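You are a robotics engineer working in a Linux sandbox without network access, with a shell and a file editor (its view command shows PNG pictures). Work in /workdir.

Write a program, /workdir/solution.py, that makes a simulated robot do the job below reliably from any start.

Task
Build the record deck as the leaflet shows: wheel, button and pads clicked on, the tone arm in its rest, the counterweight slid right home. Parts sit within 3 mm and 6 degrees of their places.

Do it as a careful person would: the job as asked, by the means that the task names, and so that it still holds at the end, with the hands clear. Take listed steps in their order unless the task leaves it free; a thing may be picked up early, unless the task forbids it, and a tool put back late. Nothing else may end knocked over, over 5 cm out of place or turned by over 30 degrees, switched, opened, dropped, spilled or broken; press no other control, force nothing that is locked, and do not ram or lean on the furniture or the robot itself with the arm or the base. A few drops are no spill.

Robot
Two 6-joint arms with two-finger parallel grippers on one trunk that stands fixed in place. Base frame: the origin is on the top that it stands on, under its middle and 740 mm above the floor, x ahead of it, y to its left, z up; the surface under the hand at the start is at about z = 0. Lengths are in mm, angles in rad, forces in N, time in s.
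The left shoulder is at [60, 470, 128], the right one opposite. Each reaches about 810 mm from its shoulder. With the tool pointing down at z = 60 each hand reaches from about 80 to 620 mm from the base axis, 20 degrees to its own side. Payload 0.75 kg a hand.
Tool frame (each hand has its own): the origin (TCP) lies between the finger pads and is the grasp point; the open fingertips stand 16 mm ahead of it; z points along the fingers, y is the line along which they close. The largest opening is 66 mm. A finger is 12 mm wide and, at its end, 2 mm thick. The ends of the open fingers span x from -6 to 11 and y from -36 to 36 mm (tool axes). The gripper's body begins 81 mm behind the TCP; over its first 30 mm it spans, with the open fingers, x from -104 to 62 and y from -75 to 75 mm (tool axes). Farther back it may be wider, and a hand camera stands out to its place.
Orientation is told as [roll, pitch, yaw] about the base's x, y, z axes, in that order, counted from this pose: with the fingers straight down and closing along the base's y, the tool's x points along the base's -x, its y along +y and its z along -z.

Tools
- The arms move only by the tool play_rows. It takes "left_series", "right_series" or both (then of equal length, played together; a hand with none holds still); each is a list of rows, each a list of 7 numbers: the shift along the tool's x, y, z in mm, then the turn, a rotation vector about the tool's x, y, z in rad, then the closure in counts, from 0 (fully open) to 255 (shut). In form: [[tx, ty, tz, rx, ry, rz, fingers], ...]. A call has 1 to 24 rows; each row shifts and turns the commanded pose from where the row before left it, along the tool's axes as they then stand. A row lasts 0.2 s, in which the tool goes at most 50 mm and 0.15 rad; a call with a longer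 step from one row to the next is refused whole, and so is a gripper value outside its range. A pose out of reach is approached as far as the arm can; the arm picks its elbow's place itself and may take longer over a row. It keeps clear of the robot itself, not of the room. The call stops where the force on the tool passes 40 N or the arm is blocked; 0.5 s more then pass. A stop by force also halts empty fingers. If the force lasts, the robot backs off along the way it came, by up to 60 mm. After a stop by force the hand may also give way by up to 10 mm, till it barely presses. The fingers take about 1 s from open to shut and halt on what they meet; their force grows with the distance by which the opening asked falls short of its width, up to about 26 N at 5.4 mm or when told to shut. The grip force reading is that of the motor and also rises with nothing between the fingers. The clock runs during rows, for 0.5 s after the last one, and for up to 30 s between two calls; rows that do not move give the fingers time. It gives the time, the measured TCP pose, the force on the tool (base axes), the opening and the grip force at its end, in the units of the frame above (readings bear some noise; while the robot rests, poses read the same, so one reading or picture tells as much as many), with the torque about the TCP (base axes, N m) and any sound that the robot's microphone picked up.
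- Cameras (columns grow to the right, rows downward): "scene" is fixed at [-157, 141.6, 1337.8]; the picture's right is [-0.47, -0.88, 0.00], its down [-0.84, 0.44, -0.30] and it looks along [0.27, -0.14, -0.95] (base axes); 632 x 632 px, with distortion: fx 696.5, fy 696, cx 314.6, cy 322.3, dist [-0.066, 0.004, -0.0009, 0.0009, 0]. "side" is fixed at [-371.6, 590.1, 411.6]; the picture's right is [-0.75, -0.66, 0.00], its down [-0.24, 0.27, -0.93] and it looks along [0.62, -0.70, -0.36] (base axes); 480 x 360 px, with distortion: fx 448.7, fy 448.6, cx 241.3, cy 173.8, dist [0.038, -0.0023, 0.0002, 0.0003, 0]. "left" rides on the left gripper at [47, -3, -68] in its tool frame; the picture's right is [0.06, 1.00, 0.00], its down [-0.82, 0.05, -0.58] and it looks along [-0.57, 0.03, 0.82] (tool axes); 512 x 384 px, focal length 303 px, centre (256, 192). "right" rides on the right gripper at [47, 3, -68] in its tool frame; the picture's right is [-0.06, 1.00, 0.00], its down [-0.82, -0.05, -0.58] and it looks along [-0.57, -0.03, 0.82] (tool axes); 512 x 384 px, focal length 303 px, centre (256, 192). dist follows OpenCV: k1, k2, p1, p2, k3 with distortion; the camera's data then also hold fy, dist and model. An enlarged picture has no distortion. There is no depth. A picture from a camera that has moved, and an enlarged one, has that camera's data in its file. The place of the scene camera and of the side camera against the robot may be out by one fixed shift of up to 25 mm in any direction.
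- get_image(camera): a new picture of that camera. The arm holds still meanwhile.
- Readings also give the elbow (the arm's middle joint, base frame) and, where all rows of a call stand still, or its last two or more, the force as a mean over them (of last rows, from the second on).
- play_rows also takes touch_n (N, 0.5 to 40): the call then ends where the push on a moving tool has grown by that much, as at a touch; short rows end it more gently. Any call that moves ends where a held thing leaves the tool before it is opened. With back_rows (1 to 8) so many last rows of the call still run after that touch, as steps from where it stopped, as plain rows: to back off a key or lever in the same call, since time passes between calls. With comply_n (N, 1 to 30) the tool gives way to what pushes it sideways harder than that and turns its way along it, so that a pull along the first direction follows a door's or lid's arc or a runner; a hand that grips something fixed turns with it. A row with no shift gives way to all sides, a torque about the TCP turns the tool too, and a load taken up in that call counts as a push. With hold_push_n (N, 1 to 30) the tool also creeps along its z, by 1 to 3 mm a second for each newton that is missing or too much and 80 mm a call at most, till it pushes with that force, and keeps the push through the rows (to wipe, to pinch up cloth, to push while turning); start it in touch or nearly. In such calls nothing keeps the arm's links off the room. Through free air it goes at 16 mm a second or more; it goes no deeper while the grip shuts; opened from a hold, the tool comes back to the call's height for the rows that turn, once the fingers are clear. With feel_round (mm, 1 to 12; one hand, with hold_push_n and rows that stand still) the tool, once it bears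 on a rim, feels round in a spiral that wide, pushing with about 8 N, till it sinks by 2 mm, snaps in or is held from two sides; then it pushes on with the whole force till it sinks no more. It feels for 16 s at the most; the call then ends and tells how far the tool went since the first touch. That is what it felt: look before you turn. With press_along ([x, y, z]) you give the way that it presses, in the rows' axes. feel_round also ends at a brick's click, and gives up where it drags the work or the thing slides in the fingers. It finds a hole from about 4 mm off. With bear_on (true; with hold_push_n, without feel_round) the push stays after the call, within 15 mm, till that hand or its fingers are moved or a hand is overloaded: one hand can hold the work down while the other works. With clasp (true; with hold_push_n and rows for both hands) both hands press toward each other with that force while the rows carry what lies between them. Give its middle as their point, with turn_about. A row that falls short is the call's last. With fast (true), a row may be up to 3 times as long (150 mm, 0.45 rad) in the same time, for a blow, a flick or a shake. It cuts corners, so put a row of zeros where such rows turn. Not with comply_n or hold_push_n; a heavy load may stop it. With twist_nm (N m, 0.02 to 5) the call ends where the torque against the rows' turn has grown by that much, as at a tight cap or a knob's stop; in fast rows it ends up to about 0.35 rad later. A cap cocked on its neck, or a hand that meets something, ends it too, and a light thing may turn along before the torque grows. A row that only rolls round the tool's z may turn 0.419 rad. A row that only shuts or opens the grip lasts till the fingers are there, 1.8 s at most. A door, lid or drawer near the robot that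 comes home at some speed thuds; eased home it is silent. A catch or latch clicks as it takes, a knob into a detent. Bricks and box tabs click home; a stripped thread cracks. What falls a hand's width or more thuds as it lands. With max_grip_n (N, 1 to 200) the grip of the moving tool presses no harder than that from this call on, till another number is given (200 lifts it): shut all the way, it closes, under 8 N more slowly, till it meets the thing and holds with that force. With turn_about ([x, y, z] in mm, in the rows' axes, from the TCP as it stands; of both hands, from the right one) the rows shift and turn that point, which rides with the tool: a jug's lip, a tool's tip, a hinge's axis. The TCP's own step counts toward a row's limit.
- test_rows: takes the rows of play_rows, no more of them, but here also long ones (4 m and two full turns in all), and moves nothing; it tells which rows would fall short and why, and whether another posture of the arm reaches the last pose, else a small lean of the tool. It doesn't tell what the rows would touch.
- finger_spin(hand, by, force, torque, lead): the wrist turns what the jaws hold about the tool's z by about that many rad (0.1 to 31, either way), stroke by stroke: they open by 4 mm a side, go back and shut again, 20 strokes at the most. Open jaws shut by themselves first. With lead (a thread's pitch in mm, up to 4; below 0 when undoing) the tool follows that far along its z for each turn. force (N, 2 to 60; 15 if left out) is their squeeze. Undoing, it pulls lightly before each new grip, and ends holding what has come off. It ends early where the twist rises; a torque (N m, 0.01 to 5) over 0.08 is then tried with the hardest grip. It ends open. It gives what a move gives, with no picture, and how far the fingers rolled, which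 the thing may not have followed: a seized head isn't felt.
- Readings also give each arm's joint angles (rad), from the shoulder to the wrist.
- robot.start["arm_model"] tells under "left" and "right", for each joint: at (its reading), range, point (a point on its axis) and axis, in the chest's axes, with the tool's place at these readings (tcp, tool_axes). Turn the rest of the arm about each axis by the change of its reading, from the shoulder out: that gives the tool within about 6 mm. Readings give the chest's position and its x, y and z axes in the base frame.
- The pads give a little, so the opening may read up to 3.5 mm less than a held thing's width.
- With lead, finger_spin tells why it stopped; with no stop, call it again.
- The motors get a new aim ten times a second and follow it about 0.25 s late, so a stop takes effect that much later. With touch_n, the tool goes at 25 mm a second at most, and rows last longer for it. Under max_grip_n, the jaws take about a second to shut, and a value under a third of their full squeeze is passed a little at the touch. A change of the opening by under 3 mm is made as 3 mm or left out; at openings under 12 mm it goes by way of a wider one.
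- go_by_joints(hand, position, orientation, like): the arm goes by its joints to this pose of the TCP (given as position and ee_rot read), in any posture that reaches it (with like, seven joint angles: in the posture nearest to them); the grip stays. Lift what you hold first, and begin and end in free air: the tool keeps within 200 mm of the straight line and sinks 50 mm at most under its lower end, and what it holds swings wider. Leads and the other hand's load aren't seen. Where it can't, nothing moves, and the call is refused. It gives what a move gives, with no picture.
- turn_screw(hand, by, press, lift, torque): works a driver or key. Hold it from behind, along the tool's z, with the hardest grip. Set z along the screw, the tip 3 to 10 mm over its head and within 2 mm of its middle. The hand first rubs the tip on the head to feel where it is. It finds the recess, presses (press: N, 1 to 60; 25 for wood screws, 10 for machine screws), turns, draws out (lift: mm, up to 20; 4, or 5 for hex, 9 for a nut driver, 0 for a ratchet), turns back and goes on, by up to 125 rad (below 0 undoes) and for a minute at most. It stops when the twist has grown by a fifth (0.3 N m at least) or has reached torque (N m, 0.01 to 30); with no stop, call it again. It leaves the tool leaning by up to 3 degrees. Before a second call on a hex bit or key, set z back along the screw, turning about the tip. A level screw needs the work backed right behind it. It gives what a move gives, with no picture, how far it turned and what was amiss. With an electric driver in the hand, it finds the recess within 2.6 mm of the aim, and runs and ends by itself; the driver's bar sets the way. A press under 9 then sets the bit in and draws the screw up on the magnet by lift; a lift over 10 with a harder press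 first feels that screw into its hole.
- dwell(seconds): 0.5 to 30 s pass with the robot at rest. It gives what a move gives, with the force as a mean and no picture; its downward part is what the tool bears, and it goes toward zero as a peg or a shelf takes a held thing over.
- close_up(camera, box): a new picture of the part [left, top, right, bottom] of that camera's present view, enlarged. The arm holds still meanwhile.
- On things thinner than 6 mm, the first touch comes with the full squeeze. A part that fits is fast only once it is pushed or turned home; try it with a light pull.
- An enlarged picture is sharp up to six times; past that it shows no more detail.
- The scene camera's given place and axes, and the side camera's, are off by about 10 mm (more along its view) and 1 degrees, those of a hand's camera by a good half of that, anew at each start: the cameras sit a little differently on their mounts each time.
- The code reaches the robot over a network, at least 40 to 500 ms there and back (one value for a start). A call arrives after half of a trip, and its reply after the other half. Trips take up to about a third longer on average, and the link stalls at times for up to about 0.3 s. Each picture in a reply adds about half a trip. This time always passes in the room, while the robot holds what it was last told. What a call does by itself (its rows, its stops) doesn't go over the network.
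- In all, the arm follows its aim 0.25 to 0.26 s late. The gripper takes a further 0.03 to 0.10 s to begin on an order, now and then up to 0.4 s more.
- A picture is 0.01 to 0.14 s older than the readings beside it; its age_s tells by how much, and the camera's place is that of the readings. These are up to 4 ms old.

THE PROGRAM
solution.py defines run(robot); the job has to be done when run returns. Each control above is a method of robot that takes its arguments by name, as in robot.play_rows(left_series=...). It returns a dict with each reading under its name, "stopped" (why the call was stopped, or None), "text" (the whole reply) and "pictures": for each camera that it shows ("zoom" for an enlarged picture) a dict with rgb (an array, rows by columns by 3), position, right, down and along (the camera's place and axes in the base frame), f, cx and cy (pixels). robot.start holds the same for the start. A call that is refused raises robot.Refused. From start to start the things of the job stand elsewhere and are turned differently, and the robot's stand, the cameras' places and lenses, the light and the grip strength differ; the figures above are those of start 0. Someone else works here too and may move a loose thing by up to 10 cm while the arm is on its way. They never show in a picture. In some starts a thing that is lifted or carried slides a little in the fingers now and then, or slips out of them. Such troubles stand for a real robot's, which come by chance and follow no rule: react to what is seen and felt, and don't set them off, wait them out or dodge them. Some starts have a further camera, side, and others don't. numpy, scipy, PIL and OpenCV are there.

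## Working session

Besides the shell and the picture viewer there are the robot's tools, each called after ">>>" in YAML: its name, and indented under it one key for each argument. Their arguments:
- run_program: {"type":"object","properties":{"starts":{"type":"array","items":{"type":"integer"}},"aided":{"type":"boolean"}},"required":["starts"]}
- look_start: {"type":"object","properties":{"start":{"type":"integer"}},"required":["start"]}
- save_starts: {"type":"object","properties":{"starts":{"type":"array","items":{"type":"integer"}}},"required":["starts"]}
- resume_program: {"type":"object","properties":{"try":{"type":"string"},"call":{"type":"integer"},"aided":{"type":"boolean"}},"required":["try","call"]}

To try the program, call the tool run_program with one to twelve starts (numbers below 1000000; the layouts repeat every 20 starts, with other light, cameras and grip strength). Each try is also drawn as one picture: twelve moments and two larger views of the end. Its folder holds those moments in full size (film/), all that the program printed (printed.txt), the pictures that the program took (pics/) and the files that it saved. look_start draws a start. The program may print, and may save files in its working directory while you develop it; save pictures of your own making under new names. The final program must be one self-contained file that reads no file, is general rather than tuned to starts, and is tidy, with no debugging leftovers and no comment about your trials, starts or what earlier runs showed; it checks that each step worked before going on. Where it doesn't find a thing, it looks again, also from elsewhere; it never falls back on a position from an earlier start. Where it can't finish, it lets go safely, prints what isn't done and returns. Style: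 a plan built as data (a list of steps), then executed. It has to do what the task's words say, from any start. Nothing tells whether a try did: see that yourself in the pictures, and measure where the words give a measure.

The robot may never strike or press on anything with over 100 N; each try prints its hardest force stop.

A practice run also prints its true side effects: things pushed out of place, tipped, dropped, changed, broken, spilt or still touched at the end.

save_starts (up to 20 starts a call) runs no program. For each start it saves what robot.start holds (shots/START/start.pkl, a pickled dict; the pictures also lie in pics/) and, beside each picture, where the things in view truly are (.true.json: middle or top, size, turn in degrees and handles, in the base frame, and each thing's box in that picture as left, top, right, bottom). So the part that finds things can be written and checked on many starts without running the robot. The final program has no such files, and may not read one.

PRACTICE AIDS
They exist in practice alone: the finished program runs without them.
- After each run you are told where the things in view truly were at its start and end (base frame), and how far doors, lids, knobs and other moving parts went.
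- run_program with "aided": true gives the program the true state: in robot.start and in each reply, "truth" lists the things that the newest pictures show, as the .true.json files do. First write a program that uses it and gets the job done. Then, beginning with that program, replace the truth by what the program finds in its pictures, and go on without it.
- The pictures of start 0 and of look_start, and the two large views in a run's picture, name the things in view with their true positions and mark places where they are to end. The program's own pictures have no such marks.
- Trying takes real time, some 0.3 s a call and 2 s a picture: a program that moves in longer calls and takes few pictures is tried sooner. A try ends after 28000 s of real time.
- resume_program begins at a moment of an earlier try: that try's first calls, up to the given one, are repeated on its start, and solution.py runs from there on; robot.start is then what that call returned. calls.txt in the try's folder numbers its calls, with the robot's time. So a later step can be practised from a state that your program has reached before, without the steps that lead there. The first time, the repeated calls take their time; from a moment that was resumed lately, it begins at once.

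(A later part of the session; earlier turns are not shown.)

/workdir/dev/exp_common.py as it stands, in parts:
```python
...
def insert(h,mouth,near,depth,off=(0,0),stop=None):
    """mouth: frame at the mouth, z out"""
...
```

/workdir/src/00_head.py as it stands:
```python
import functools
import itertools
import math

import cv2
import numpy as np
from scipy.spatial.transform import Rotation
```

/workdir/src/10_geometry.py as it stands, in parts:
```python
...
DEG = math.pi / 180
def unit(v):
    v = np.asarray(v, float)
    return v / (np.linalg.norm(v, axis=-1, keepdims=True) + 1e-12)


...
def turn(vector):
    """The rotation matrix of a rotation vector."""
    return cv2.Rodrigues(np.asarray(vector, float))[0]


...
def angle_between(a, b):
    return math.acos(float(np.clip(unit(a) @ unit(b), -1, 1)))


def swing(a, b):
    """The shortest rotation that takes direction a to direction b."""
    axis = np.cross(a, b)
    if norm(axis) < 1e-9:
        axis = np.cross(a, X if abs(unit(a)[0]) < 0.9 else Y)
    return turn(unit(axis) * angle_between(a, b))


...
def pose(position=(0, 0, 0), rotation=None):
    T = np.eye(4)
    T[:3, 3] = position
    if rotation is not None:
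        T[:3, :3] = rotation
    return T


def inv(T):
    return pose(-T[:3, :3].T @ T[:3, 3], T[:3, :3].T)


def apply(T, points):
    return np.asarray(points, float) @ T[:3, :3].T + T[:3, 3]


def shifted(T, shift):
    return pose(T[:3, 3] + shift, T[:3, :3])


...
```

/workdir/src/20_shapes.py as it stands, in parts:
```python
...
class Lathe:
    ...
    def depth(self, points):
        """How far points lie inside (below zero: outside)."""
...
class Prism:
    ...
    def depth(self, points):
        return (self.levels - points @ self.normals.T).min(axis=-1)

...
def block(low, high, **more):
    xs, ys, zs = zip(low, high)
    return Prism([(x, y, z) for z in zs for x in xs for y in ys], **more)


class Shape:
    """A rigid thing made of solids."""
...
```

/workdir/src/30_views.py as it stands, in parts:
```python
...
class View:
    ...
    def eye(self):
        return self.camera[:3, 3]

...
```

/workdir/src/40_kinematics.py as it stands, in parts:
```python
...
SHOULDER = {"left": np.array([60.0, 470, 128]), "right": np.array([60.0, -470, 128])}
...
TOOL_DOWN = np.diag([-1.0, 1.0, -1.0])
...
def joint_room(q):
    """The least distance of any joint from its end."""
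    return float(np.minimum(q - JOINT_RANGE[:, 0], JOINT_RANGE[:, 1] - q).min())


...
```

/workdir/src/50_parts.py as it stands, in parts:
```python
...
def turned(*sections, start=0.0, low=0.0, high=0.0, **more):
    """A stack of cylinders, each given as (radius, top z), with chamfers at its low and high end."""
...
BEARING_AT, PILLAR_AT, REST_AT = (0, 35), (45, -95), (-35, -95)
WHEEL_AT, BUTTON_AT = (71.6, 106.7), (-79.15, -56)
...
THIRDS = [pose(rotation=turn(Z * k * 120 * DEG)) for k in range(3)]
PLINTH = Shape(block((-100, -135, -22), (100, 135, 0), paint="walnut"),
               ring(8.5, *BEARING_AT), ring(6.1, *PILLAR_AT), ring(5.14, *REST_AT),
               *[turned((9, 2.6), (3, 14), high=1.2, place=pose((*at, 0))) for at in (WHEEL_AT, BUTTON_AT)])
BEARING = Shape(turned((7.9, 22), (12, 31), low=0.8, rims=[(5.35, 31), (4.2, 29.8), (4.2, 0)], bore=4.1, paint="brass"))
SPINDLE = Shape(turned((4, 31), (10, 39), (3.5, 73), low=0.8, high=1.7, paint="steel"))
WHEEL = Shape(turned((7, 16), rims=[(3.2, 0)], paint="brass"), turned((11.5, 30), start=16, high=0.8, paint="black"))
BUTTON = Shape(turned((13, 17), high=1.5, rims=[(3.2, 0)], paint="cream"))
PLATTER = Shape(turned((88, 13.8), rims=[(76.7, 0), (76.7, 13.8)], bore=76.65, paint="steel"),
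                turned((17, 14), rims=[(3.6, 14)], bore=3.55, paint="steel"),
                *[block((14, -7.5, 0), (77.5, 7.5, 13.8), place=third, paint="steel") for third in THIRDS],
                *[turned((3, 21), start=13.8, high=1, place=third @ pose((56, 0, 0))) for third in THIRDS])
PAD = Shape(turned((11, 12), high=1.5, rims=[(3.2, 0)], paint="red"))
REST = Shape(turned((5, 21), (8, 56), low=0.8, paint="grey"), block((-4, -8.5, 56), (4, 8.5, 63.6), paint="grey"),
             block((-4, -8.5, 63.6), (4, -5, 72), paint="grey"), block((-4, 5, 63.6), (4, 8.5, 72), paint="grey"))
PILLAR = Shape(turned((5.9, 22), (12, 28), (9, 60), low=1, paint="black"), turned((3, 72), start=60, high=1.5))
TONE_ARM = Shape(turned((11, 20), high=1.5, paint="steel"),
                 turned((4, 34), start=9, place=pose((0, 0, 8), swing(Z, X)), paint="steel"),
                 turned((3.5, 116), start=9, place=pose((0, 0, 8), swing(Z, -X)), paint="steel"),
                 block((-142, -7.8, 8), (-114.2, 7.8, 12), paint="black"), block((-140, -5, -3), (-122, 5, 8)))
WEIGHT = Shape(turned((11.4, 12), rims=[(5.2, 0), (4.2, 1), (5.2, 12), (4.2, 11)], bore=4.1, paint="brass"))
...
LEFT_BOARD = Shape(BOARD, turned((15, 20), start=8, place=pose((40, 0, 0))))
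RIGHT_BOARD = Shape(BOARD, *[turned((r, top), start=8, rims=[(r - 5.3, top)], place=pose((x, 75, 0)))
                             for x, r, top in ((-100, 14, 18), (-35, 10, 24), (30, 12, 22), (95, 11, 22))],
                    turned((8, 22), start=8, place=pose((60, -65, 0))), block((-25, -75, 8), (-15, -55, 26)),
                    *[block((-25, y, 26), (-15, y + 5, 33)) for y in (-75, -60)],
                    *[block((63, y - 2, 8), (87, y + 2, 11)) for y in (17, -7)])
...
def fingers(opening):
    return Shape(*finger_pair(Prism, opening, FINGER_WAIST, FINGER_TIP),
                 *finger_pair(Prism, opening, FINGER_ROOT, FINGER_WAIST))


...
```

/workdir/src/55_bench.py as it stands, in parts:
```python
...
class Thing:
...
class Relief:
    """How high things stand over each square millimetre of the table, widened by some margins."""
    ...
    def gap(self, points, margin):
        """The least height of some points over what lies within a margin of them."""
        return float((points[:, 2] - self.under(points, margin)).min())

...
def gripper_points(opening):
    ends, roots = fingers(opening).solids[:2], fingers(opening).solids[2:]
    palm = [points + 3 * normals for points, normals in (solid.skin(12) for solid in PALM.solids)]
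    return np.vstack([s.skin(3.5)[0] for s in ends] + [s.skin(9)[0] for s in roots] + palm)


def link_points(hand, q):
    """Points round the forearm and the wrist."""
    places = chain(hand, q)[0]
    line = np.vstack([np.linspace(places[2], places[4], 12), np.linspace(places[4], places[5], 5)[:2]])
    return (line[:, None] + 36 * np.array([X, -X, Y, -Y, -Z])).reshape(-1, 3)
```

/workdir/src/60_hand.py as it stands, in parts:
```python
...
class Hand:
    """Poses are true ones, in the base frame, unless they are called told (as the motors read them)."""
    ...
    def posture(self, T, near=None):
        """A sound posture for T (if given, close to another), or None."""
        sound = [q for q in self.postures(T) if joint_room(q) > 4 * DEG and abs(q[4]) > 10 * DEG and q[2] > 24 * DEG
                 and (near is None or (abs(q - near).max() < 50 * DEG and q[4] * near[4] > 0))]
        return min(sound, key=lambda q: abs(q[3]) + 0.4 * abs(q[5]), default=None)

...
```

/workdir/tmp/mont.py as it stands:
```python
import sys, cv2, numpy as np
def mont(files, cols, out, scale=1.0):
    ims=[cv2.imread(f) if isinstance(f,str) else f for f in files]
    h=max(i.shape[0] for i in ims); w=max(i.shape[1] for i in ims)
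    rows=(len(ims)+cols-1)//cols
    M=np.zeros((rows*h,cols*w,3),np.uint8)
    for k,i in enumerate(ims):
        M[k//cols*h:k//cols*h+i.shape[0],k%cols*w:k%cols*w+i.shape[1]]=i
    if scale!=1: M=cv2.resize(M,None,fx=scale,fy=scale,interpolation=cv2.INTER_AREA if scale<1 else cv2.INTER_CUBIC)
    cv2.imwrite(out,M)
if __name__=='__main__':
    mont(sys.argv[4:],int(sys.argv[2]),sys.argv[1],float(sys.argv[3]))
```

```bash
cd /workdir
cat > src/70_grasps.py <<'EOF'
# ---------------------------------------------------------------- how the parts can be held

PAD_MIDDLE, PAD_END = 3.0, 14.8
LEANS = [sign * angle * DEG for angle in (0, 12, 24, 34, 42, 50, 60, 75, 90, 105, 120, 130, 138, 146, 160, 180)
         for sign in ((1, -1) if 0 < angle < 180 else (1,))]
ANY_TURN = [pose(rotation=turn(Z * k * 15 * DEG)) for k in range(24)]
HALF_TURNS = ANY_TURN[::12]
STEEPEST = 58 * DEG
HOVER = 55.0
ROOM_COST = {18: 0.0, 11: 0.2, 7: 0.6, 4: 1.6, 2: 4.5}

Grasp = collections.namedtuple("Grasp", "tool width cost")
Hold = collections.namedtuple("Hold", "cost part q opening short")


class Kind:
    """A kind of part. Its grips are (width, from z, to z[, place]) of the lines along which the pads may touch it,
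    its turns are those that leave it the same, and its rests are the tilts at which it lies on a level top."""

    def __init__(self, shape, grips, rests, turns=ANY_TURN, two_ended=False):
        self.shape, self.grips, self.turns, self.two_ended = shape, grips, turns, two_ended
        self.rests = [self.resting(tilt * DEG) for tilt in rests]
        self.is_round = turns is ANY_TURN
        self.middle = (shape.corners.min(axis=0) + shape.corners.max(axis=0)) / 2 * (Z if self.is_round else 1)

    def resting(self, tilt):
        T = pose(rotation=turn(Y * tilt))
        corners = apply(T, self.shape.corners)
        return shifted(T, -np.r_[corners[:, :2].mean(axis=0), corners[:, 2].min()])

    def aliases(self, T):
        """The poses that leave the part as it is at T; the first has its y axis level."""
        if self.is_round and abs(T[2, 2]) < 0.995:
            level = unit(np.cross(Z, T[:3, 2]))
            T = pose(T[:3, 3], np.c_[np.cross(level, T[:3, 2]), level, T[:3, 2]])
        ends = [T, T @ pose(2 * self.middle, turn(Y * math.pi))] if self.two_ended else [T]
        return [end @ spin for end in ends for spin in self.turns]

    @functools.cached_property
    def grasps(self):
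        """Poses of the tool in the part's frame, the firmest first."""
        found = {}
        for width, low, high, *place in self.grips:
            place = place[0] if place else np.eye(4)
            line = np.outer(np.arange(low + 0.25, high, 0.5), Z)
            skin = np.vstack([solid.skin(2)[0] for solid in fingers(width + 1).solids[:2]])
            for lean, bite, level in itertools.product(LEANS, (3.5, 6, 9, 14), np.linspace(low, high, 7)[1:-1]):
                tool = pose(level * Z, turn(Y * lean) @ TOOL_DOWN) @ pose((-PAD_MIDDLE, 0, bite - PAD_END))
                x, _, z = apply(inv(tool), line).T
                held = 0.5 * ((abs(x - PAD_MIDDLE) < 5.5) & (z > -8) & (z < PAD_END - 1)).sum()
                tool = place @ tool
                key = (round(lean, 2), *np.round(tool[:3, 3] / 2.5), *np.round(tool[:3, 1]))
                if held >= 5 and key not in found and self.shape.depth(apply(tool, skin)).max() < 0:
                    found[key] = Grasp(tool, width, 36 / min(held, 18) + 2 / bite)
        return sorted(found.values(), key=lambda grasp: grasp.cost)


KINDS = {
    "bearing": Kind(BEARING, [(24, 22, 31), (15.8, 1, 21)], (0, 79.5, 180)),
    "spindle": Kind(SPINDLE, [(7, 41, 71), (20, 31, 39)], (90,)),
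    "wheel": Kind(WHEEL, [(23, 16, 29.5)], (0, 90, 180)),
    "button": Kind(BUTTON, [(26, 0, 15.5)], (0, 90, 180)),
    "platter": Kind(PLATTER, [(15, 0, 13.8, pose((27, 0, 0)) @ half) for half in HALF_TURNS], (0,), THIRDS),
    "pad": Kind(PAD, [(22, 0, 10.5)], (0, 90, 180)),
    "rest": Kind(REST, [(17, 56, 72)], (90,), HALF_TURNS),
    "pillar": Kind(PILLAR, [(18, 30, 60)], (95.4,)),
    "tone arm": Kind(TONE_ARM, [(22, 0, 18.5, half) for half in HALF_TURNS], (0,), [np.eye(4)]),
    "weight": Kind(WEIGHT, [(22.8, 0, 12)], (0, 90), two_ended=True),
}


def strain(q):
    """A cost for working in a posture that is nearly stretched, nearly singular or near a joint's end."""
    elbow, wrist, room = q[2] / DEG, abs(q[4]) / DEG, joint_room(q) / DEG
    return max(0, 65 - elbow) ** 2 / 150 + max(0, 30 - wrist) / 8 + max(0, 14 - room) / 4


def best_hold(hand, grasp, poses, relief, way_out=None, leeway=0):
    """The cheapest way for a hand to hold a part at one of some poses, or None.

    Without a way out, the hand is to take the part. Else it brings the part from that direction,
    and may let go of it as far as leeway short of its place.
    """
    best = None
    for part in poses:
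        tool = part @ grasp.tool
        lean = angle_between(tool[:3, 2], -Z)
        q = hand.posture(tool) if lean < STEEPEST else None
        if q is None:
            continue
        cost = strain(q) + (lean / (35 * DEG)) ** 2 + 0.1 * abs(q[3]) + 0.05 * abs(q[5])
        if best and cost >= best.cost:
            continue
        back = -HOVER * tool[:3, 2]
        ends = [hand.posture(shifted(tool, way), q) for way in (back, 40 * (Z if way_out is None else way_out))]
        if any(end is None for end in ends) or relief.gap(link_points(hand.name, q), 18) < 10:
            continue
        cost += 0.3 * sum(strain(end) for end in ends)
        if way_out is None:
            choices = [(grasp.width + extra, 0, price) for extra, price in ((18, 0), (12, 0.4), (8, 1.5))]
        else:
            choices = [(grasp.width + 9, short, 0.25 * short) for short in range(0, int(leeway) + 1, 2)]
        for opening, short, price in choices:
            if best and cost + price >= best.cost:
                break
            points = apply(tool, gripper_points(round(opening))) + (short * way_out if short else 0)
            room = relief.room(points, 1.5)
            if room:
                ways = [0.2 * back, 0.5 * back, back] + ([] if way_out is None else [12 * way_out, 30 * way_out])
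                room = min(room, relief.room(np.vstack([points + way for way in ways]), 1.5))
            if room and (not best or cost + price + ROOM_COST[room] < best.cost):
                best = Hold(cost + price + ROOM_COST[room], part, q, opening, short)
    return best


Carry = collections.namedtuple("Carry", "cost hand grasp take leave")


def best_carry(hands, kind, T, goals, relief, way_out=Z, leeway=0):
    """The cheapest way to take a part from pose T to one of some goals in one grasp, or None."""
    best, starts = None, kind.aliases(T)
    for grasp, hand in itertools.product(kind.grasps, hands):
        if best and grasp.cost >= best.cost:
            break
        take = best_hold(hand, grasp, starts, relief)
        if take is None or (best and grasp.cost + take.cost >= best.cost):
            continue
        leave = best_hold(hand, grasp, goals, relief, way_out, leeway)
        if leave and (not best or grasp.cost + take.cost + leave.cost < best.cost):
            best = Carry(grasp.cost + take.cost + leave.cost, hand, grasp, take, leave)
    return best
EOF
sed -i 's/^import functools/import collections\nimport functools/' src/00_head.py
cat > dev/world.py <<'EOF'
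NAMES={'bearing':'bearing','spindle':'spindle','spoked':'platter','pillar':'pillar','arm rest':'rest','tone':'tone arm','weight':'weight','wheel':'wheel','button':'button','pad':'pad'}
def true_things(truth,W=np.eye(4)):
    th={}
    for t in truth:
        T=pose(t['centre'][:2]+[t['foot_top_z'][0]],turn(Z*(t['yaw']+90)*DEG))
        if 'plinth' in t['name']: th['plinth']=Thing('plinth',PLINTH,W@shifted(T,Z*38))
        elif 'leaflet' in t['name']: th['leaflet']=Thing('leaflet',Shape(*[block((-97+8*k,-212,0),(97,212,22.2*(k+1))) for k in range(12)]),W@T)
        elif 'board' in t['name']: k='left board' if t['centre'][1]>0 else 'right board'; th[k]=Thing(k,LEFT_BOARD if t['centre'][1]>0 else RIGHT_BOARD,W@T)
        for key,k in NAMES.items():
            if key in t['name']:
                sh=KINDS[k].shape
                if k=='tone arm': T=T@pose((54,0,3))
                elif k=='weight' or t['tilt']:
                    R=turn(Z*t['yaw']*DEG)@turn(-Y*t['tilt']*DEG)
                    if k=='weight': R=R@swing(Z,Y) if t['foot_top_z'][1]-t['foot_top_z'][0]>15 else np.eye(3)
                    T=pose(t['centre'],R)@pose(-KINDS[k].middle)
                n=k
                if k=='pad': n='pad %d'%(1+sum(x.startswith('pad') for x in th))
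                th[n]=Thing(n,sh,W@T)
    th['post']=Thing('post',Shape(turned((32,600))),pose())
    for n in SHOULDER: th[n+' base']=Thing(n+' base',Shape(turned((105,25),(70,90))),pose(SHOULDER[n]*(1,1,0)))
    return th
def load_truth(s):
    d={}
    for c in('left','right','side','scene'):
        p=f'/workdir/shots/{s}/pics/000_{c}.true.json'
        if os.path.exists(p):
            for t in json.load(open(p))['things']: d[(t['name'],*t['centre'])]=t
    return list(d.values())
EOF
cat > src/75_plan.py <<'EOF'
# ---------------------------------------------------------------- the leaflet's steps

# A part goes onto another, to a seat in that one's frame, by sliding a depth along the seat's z axis.
Step = collections.namedtuple("Step", "part onto seat depth clicks", defaults=[False])

PLAN = [
    Step("bearing", "plinth", pose((*BEARING_AT, -22)), 22),
    Step("spindle", "bearing", pose(), 31),
    Step("wheel", "plinth", pose((*WHEEL_AT, 2.6)), 11.4, clicks=True),
    Step("button", "plinth", pose((*BUTTON_AT, 2.6)), 11.4, clicks=True),
    Step("platter", "spindle", pose((0, 0, 39)), 34),
    Step("pad 1", "platter", THIRDS[0] @ pose((56, 0, 13.8)), 7.2, clicks=True),
    Step("pad 2", "platter", THIRDS[2] @ pose((56, 0, 13.8)), 7.2, clicks=True),
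    Step("pad 3", "platter", THIRDS[1] @ pose((56, 0, 13.8)), 7.2, clicks=True),
    Step("rest", "plinth", pose((*REST_AT, -21)), 21),
    Step("pillar", "plinth", pose((*PILLAR_AT, -22)), 22),
    Step("tone arm", "pillar", pose((0, 0, 60)), 12),
    Step("weight", "tone arm", pose((11, 0, 8), swing(Z, X)), 23),
]


def kind_of(name):
    return KINDS[name.rstrip(" 123")]
EOF
cat > dev/plan1.py <<'EOF'
exec(open('/workdir/dev/lib.py').read()); exec(open('/workdir/dev/world.py').read())
class R: pass
print({k:len(v.grasps) for k,v in KINDS.items()})
for s in map(int,sys.argv[1:]):
    r=R(); r.start=pickle.load(open(f'shots/{s}/start.pkl','rb')); hands=[Hand(r,n) for n in('left','right')]
    th=true_things(load_truth(s)); out=[]; t0=time.time()
    for st in PLAN:
        if st.part not in th: out.append(st.part+' ?'); continue
        t=th[st.part]; k=kind_of(st.part); seat=th[st.onto].T@st.seat; rel=Relief([x for x in th.values() if x is not t])
        c=best_carry(hands,k,t.T,[seat@S for S in k.turns],rel,seat[:3,2],min(10,st.depth-6))
        out.append(st.part[:4]+(' NONE' if c is None else ' %s%.0f(%.0f,%.0f) l%.0f'%(c.hand.name[0],c.cost,c.take.cost,c.leave.cost,angle_between(c.grasp.tool[:3,2],-Z)/DEG)+(' s%d'%c.leave.short if c.leave.short else '')))
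        t.T=seat
    print(s,'%.0fs'%(time.time()-t0),'|'.join(out),flush=True)
EOF
python3 dev/plan1.py 0 1
```

```text
{'bearing': 583, 'spindle': 700, 'wheel': 491, 'button': 529, 'platter': 479, 'pad': 396, 'rest': 527, 'pillar': 398, 'tone arm': 1076, 'weight': 434}
0 23s bear r5(0,1) l0 s2|spin r3(0,0) l12|whee r8(2,2) l50|butt r4(0,0) l12|plat l3(0,0) l0|pad  l7(1,1) l24|pad  l7(0,0) l12|pad  l6(0,0) l0|rest r3(0,0) l0|pill r2(0,0) l0|tone r3(0,0) l0|weig r5(1,1) l75
1 22s bear NONE|spin r3(0,0) l24|whee r8(3,2) l42|butt r4(0,0) l12|plat l3(0,0) l0|pad  l6(0,1) l0|pad  l6(0,1) l0|pad  l6(0,0) l0|rest r3(0,0) l0|pill r8(3,2) l42|tone r3(0,0) l12|weig r5(0,1) l90
```

```bash
cd /workdir; ls; wc -l src/*.py dev/*.py; cat src/00_head.py src/10_geometry.py src/20_shapes.py
```

```text
L
__pycache__
build.sh
dev
pics
runs
shots
solution.py
src
start0
tmp
     8 src/00_head.py
    74 src/10_geometry.py
   135 src/20_shapes.py
   205 src/30_views.py
    77 src/40_kinematics.py
    87 src/50_parts.py
    74 src/55_bench.py
   224 src/60_hand.py
   131 src/70_grasps.py
    23 src/75_plan.py
    11 dev/cal0.py
    38 dev/calib1.py
    14 dev/calib3.py
    15 dev/calib4.py
    34 dev/calib5.py
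     9 dev/calls.py
    15 dev/exp1.py
    20 dev/exp2.py
    20 dev/exp3.py
    20 dev/exp4.py
    17 dev/exp5.py
    19 dev/exp6.py
    10 dev/exp7.py
    10 dev/exp8.py
   146 dev/exp_common.py
    31 dev/finger1.py
    19 dev/finger2.py
    10 dev/fric1.py
    11 dev/fric2.py
    81 dev/lib.py
    28 dev/parts1.py
    45 dev/parts2.py
    39 dev/parts3.py
    13 dev/plan1.py
     8 dev/plinth0.py
    19 dev/plinth1.py
    13 dev/t1.py
     5 dev/t2.py
    29 dev/world.py
    10 dev/zero.py
  1797 total
import collections
import functools
import itertools
import math

import cv2
import numpy as np
from scipy.spatial.transform import Rotation
# ---------------------------------------------------------------- geometry

X, Y, Z = np.eye(3)
DEG = math.pi / 180


def unit(v):
    v = np.asarray(v, float)
    return v / (np.linalg.norm(v, axis=-1, keepdims=True) + 1e-12)


def norm(v):
    return float(np.linalg.norm(v))


def turn(vector):
    """The rotation matrix of a rotation vector."""
    return cv2.Rodrigues(np.asarray(vector, float))[0]


def turn_of(rotation):
    return Rotation.from_matrix(rotation[:3, :3]).as_rotvec()


def angle_between(a, b):
    return math.acos(float(np.clip(unit(a) @ unit(b), -1, 1)))


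def swing(a, b):
    """The shortest rotation that takes direction a to direction b."""
    axis = np.cross(a, b)
    if norm(axis) < 1e-9:
        axis = np.cross(a, X if abs(unit(a)[0]) < 0.9 else Y)
    return turn(unit(axis) * angle_between(a, b))


def wrap(angle, period=2 * math.pi):
    return (angle + period / 2) % period - period / 2


def pose(position=(0, 0, 0), rotation=None):
    T = np.eye(4)
    T[:3, 3] = position
    if rotation is not None:
        T[:3, :3] = rotation
    return T


def inv(T):
    return pose(-T[:3, :3].T @ T[:3, 3], T[:3, :3].T)


def apply(T, points):
    return np.asarray(points, float) @ T[:3, :3].T + T[:3, 3]


def shifted(T, shift):
    return pose(T[:3, 3] + shift, T[:3, :3])


def nudged(T, step, about=None):
    """T shifted by step[:3] and turned by step[3:] about a point, all in the outer frame."""
    about = T[:3, 3] if about is None else about
    R = turn(step[3:])
    return pose(about + step[:3] + R @ (T[:3, 3] - about), R @ T[:3, :3])


def difference(A, B):
    """The step that nudges B onto A."""
    return np.r_[A[:3, 3] - B[:3, 3], turn_of(A[:3, :3] @ B[:3, :3].T)]


def heading(T):
    return math.atan2(T[1, 0], T[0, 0])
# ---------------------------------------------------------------- solids and their outlines

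class Lathe:
    """A turned solid about its z axis: an outer profile of (radius, z), and rims of its bore."""

    def __init__(self, profile, rims=(), bore=0.0, place=None, paint=None):
        self.profile = np.array(profile, float)
        self.rims = np.unique(np.array(list(profile) + list(rims), float), axis=0)
        self.bore = bore
        self.place = np.eye(4) if place is None else place
        self.back = inv(self.place)
        self.paint = paint

    def depth(self, points):
        """How far points lie inside (below zero: outside)."""
        p = apply(self.back, points)
        r, z = np.hypot(p[..., 0], p[..., 1]), p[..., 2]
        radii, heights = self.profile.T
        radial = np.interp(z, heights + 1e-6 * np.arange(len(heights)), radii) - r
        if self.bore:
            radial = np.minimum(radial, r - self.bore)
        return np.minimum(radial, np.minimum(z - heights[0], heights[-1] - z))

    def outline(self, eye, step):
        points, tangents = [], []
        for r, z in self.rims:
            n = max(12, int(2 * math.pi * r / step))
            a = (np.arange(n) + 0.5) * 2 * math.pi / n
            points.append(np.c_[r * np.cos(a), r * np.sin(a), np.full(n, z)])
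            tangents.append(np.c_[-np.sin(a), np.cos(a), np.zeros(n)])
        e = apply(self.back, eye)
        for (r0, z0), (r1, z1) in zip(self.profile, self.profile[1:]):
            if z1 - z0 < 1.5 or abs(r1 - r0) > 1e-6 or math.hypot(e[0], e[1]) < 1.05 * r0:
                continue
            n = max(2, int((z1 - z0) / step))
            z = z0 + (np.arange(n) + 0.5) * (z1 - z0) / n
            for side in (-1, 1):
                a = math.atan2(e[1], e[0]) + side * math.acos(r0 / math.hypot(e[0], e[1]))
                points.append(np.c_[np.full(n, r0 * math.cos(a)), np.full(n, r0 * math.sin(a)), z])
                tangents.append(np.tile(Z, (n, 1)))
        return apply(self.place, np.vstack(points)), np.vstack(tangents) @ self.place[:3, :3].T

    def pieces(self):
        """The corners of convex pieces that make up the solid."""
        a = np.linspace(0, 2 * math.pi, 25)
        circle = np.c_[np.cos(a), np.sin(a), np.zeros(25)]
        for (r0, z0), (r1, z1) in zip(self.profile, self.profile[1:]):
            rims = np.array([r * circle + z * Z for r, z in ((r0, z0), (r1, z1), (self.bore, z0), (self.bore, z1))])
            for sector in [rims[:, k:k + 2] for k in range(24)] if self.bore > 20 else [rims[:2]] if z1 > z0 else []:
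                yield apply(self.place, sector.reshape(-1, 3))

    def skin(self, step):
        """Points all over the surface, with their normals."""
        points, normals = [], []
        closed = np.vstack([[self.bore, self.profile[0, 1]], self.profile, [self.bore, self.profile[-1, 1]]])
        for p, q in zip(closed, closed[1:]):
            if norm(q - p) < 1e-6:
                continue
            along = unit(q - p)
            m = max(1, round(norm(q - p) / step))
            for r, z in p + np.outer((np.arange(m) + 0.5) / m, q - p):
                a = np.linspace(0, 2 * math.pi, max(4, int(2 * math.pi * r / step)), endpoint=False)
                points.append(np.c_[r * np.cos(a), r * np.sin(a), np.full(len(a), z)])
                normals.append(np.c_[along[1] * np.cos(a), along[1] * np.sin(a), np.full(len(a), -along[0])])
        return apply(self.place, np.vstack(points)), np.vstack(normals) @ self.place[:3, :3].T


class Prism:
    """A convex solid with eight corners, ordered like those of a box (z slowest, y fastest)."""

    FACES = ((0, 1, 3, 2), (4, 5, 7, 6), (0, 1, 5, 4), (2, 3, 7, 6), (0, 2, 6, 4), (1, 3, 7, 5))

    def __init__(self, corners, place=None, paint=None):
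        self.corners = apply(np.eye(4) if place is None else place, corners)
        self.faces = self.corners[np.array(self.FACES)]
        normals = unit(np.cross(self.faces[:, 2] - self.faces[:, 0], self.faces[:, 3] - self.faces[:, 1]))
        outward = self.faces.mean(axis=1) - self.corners.mean(axis=0)
        self.normals = normals * np.sign((normals * outward).sum(axis=1))[:, None]
        self.levels = np.einsum("fi,fci->fc", self.normals, self.faces).max(axis=1)
        self.paint = paint

    def depth(self, points):
        return (self.levels - points @ self.normals.T).min(axis=-1)

    def outline(self, eye, step):
        points, tangents = [], []
        for i, j in itertools.combinations(range(8), 2):
            if i ^ j in (1, 2, 4):
                edge = self.corners[j] - self.corners[i]
                n = max(2, min(60, int(norm(edge) / step)))
                points.append(self.corners[i] + np.outer((np.arange(n) + 0.5) / n, edge))
                tangents.append(np.tile(unit(edge), (n, 1)))
        return np.vstack(points), np.vstack(tangents)

    def pieces(self):
        yield self.corners

    def skin(self, step):
        points, normals = [], []
        for (a, b, c, d), normal in zip(self.faces, self.normals):
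            u, v = (np.linspace(0, 1, 2 + int(norm(e) / step))[:, None] for e in (b - a, d - a))
            near, far = a + u * (b - a), d + u * (c - d)
            points.append((near[:, None] + v * (far - near)[:, None]).reshape(-1, 3))
            normals.append(np.tile(normal, (len(points[-1]), 1)))
        return np.vstack(points), np.vstack(normals)


def block(low, high, **more):
    xs, ys, zs = zip(low, high)
    return Prism([(x, y, z) for z in zs for x in xs for y in ys], **more)


class Shape:
    """A rigid thing made of solids."""

    RAY = np.r_[0.4, 0.8, 1.4, 2.2, 3.2, np.arange(4.5, 30, 2), np.arange(31, 90, 4)]

    def __init__(self, *solids):
        self.solids = solids
        self.corners = np.vstack([piece for s in solids for piece in s.pieces()])

    def depth(self, points):
        return np.max([s.depth(points) for s in self.solids], axis=0)

    def hides(self, points, eye, reach=1.0):
        """Which points the shape hides from the eye."""
        rays = points[:, None] + unit(eye - points)[:, None] * (reach * self.RAY)[:, None]
        return (self.depth(rays) > 0.06).any(axis=1)

    def outline(self, eye, step):
        """Points and tangents of the edges that are seen from the eye."""
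        parts = [s.outline(eye, step) for s in self.solids]
        points, tangents = (np.vstack(p) for p in zip(*parts))
        seen = ~self.hides(points, eye) & (self.depth(points) < 0.06)
        return points[seen], tangents[seen]
```

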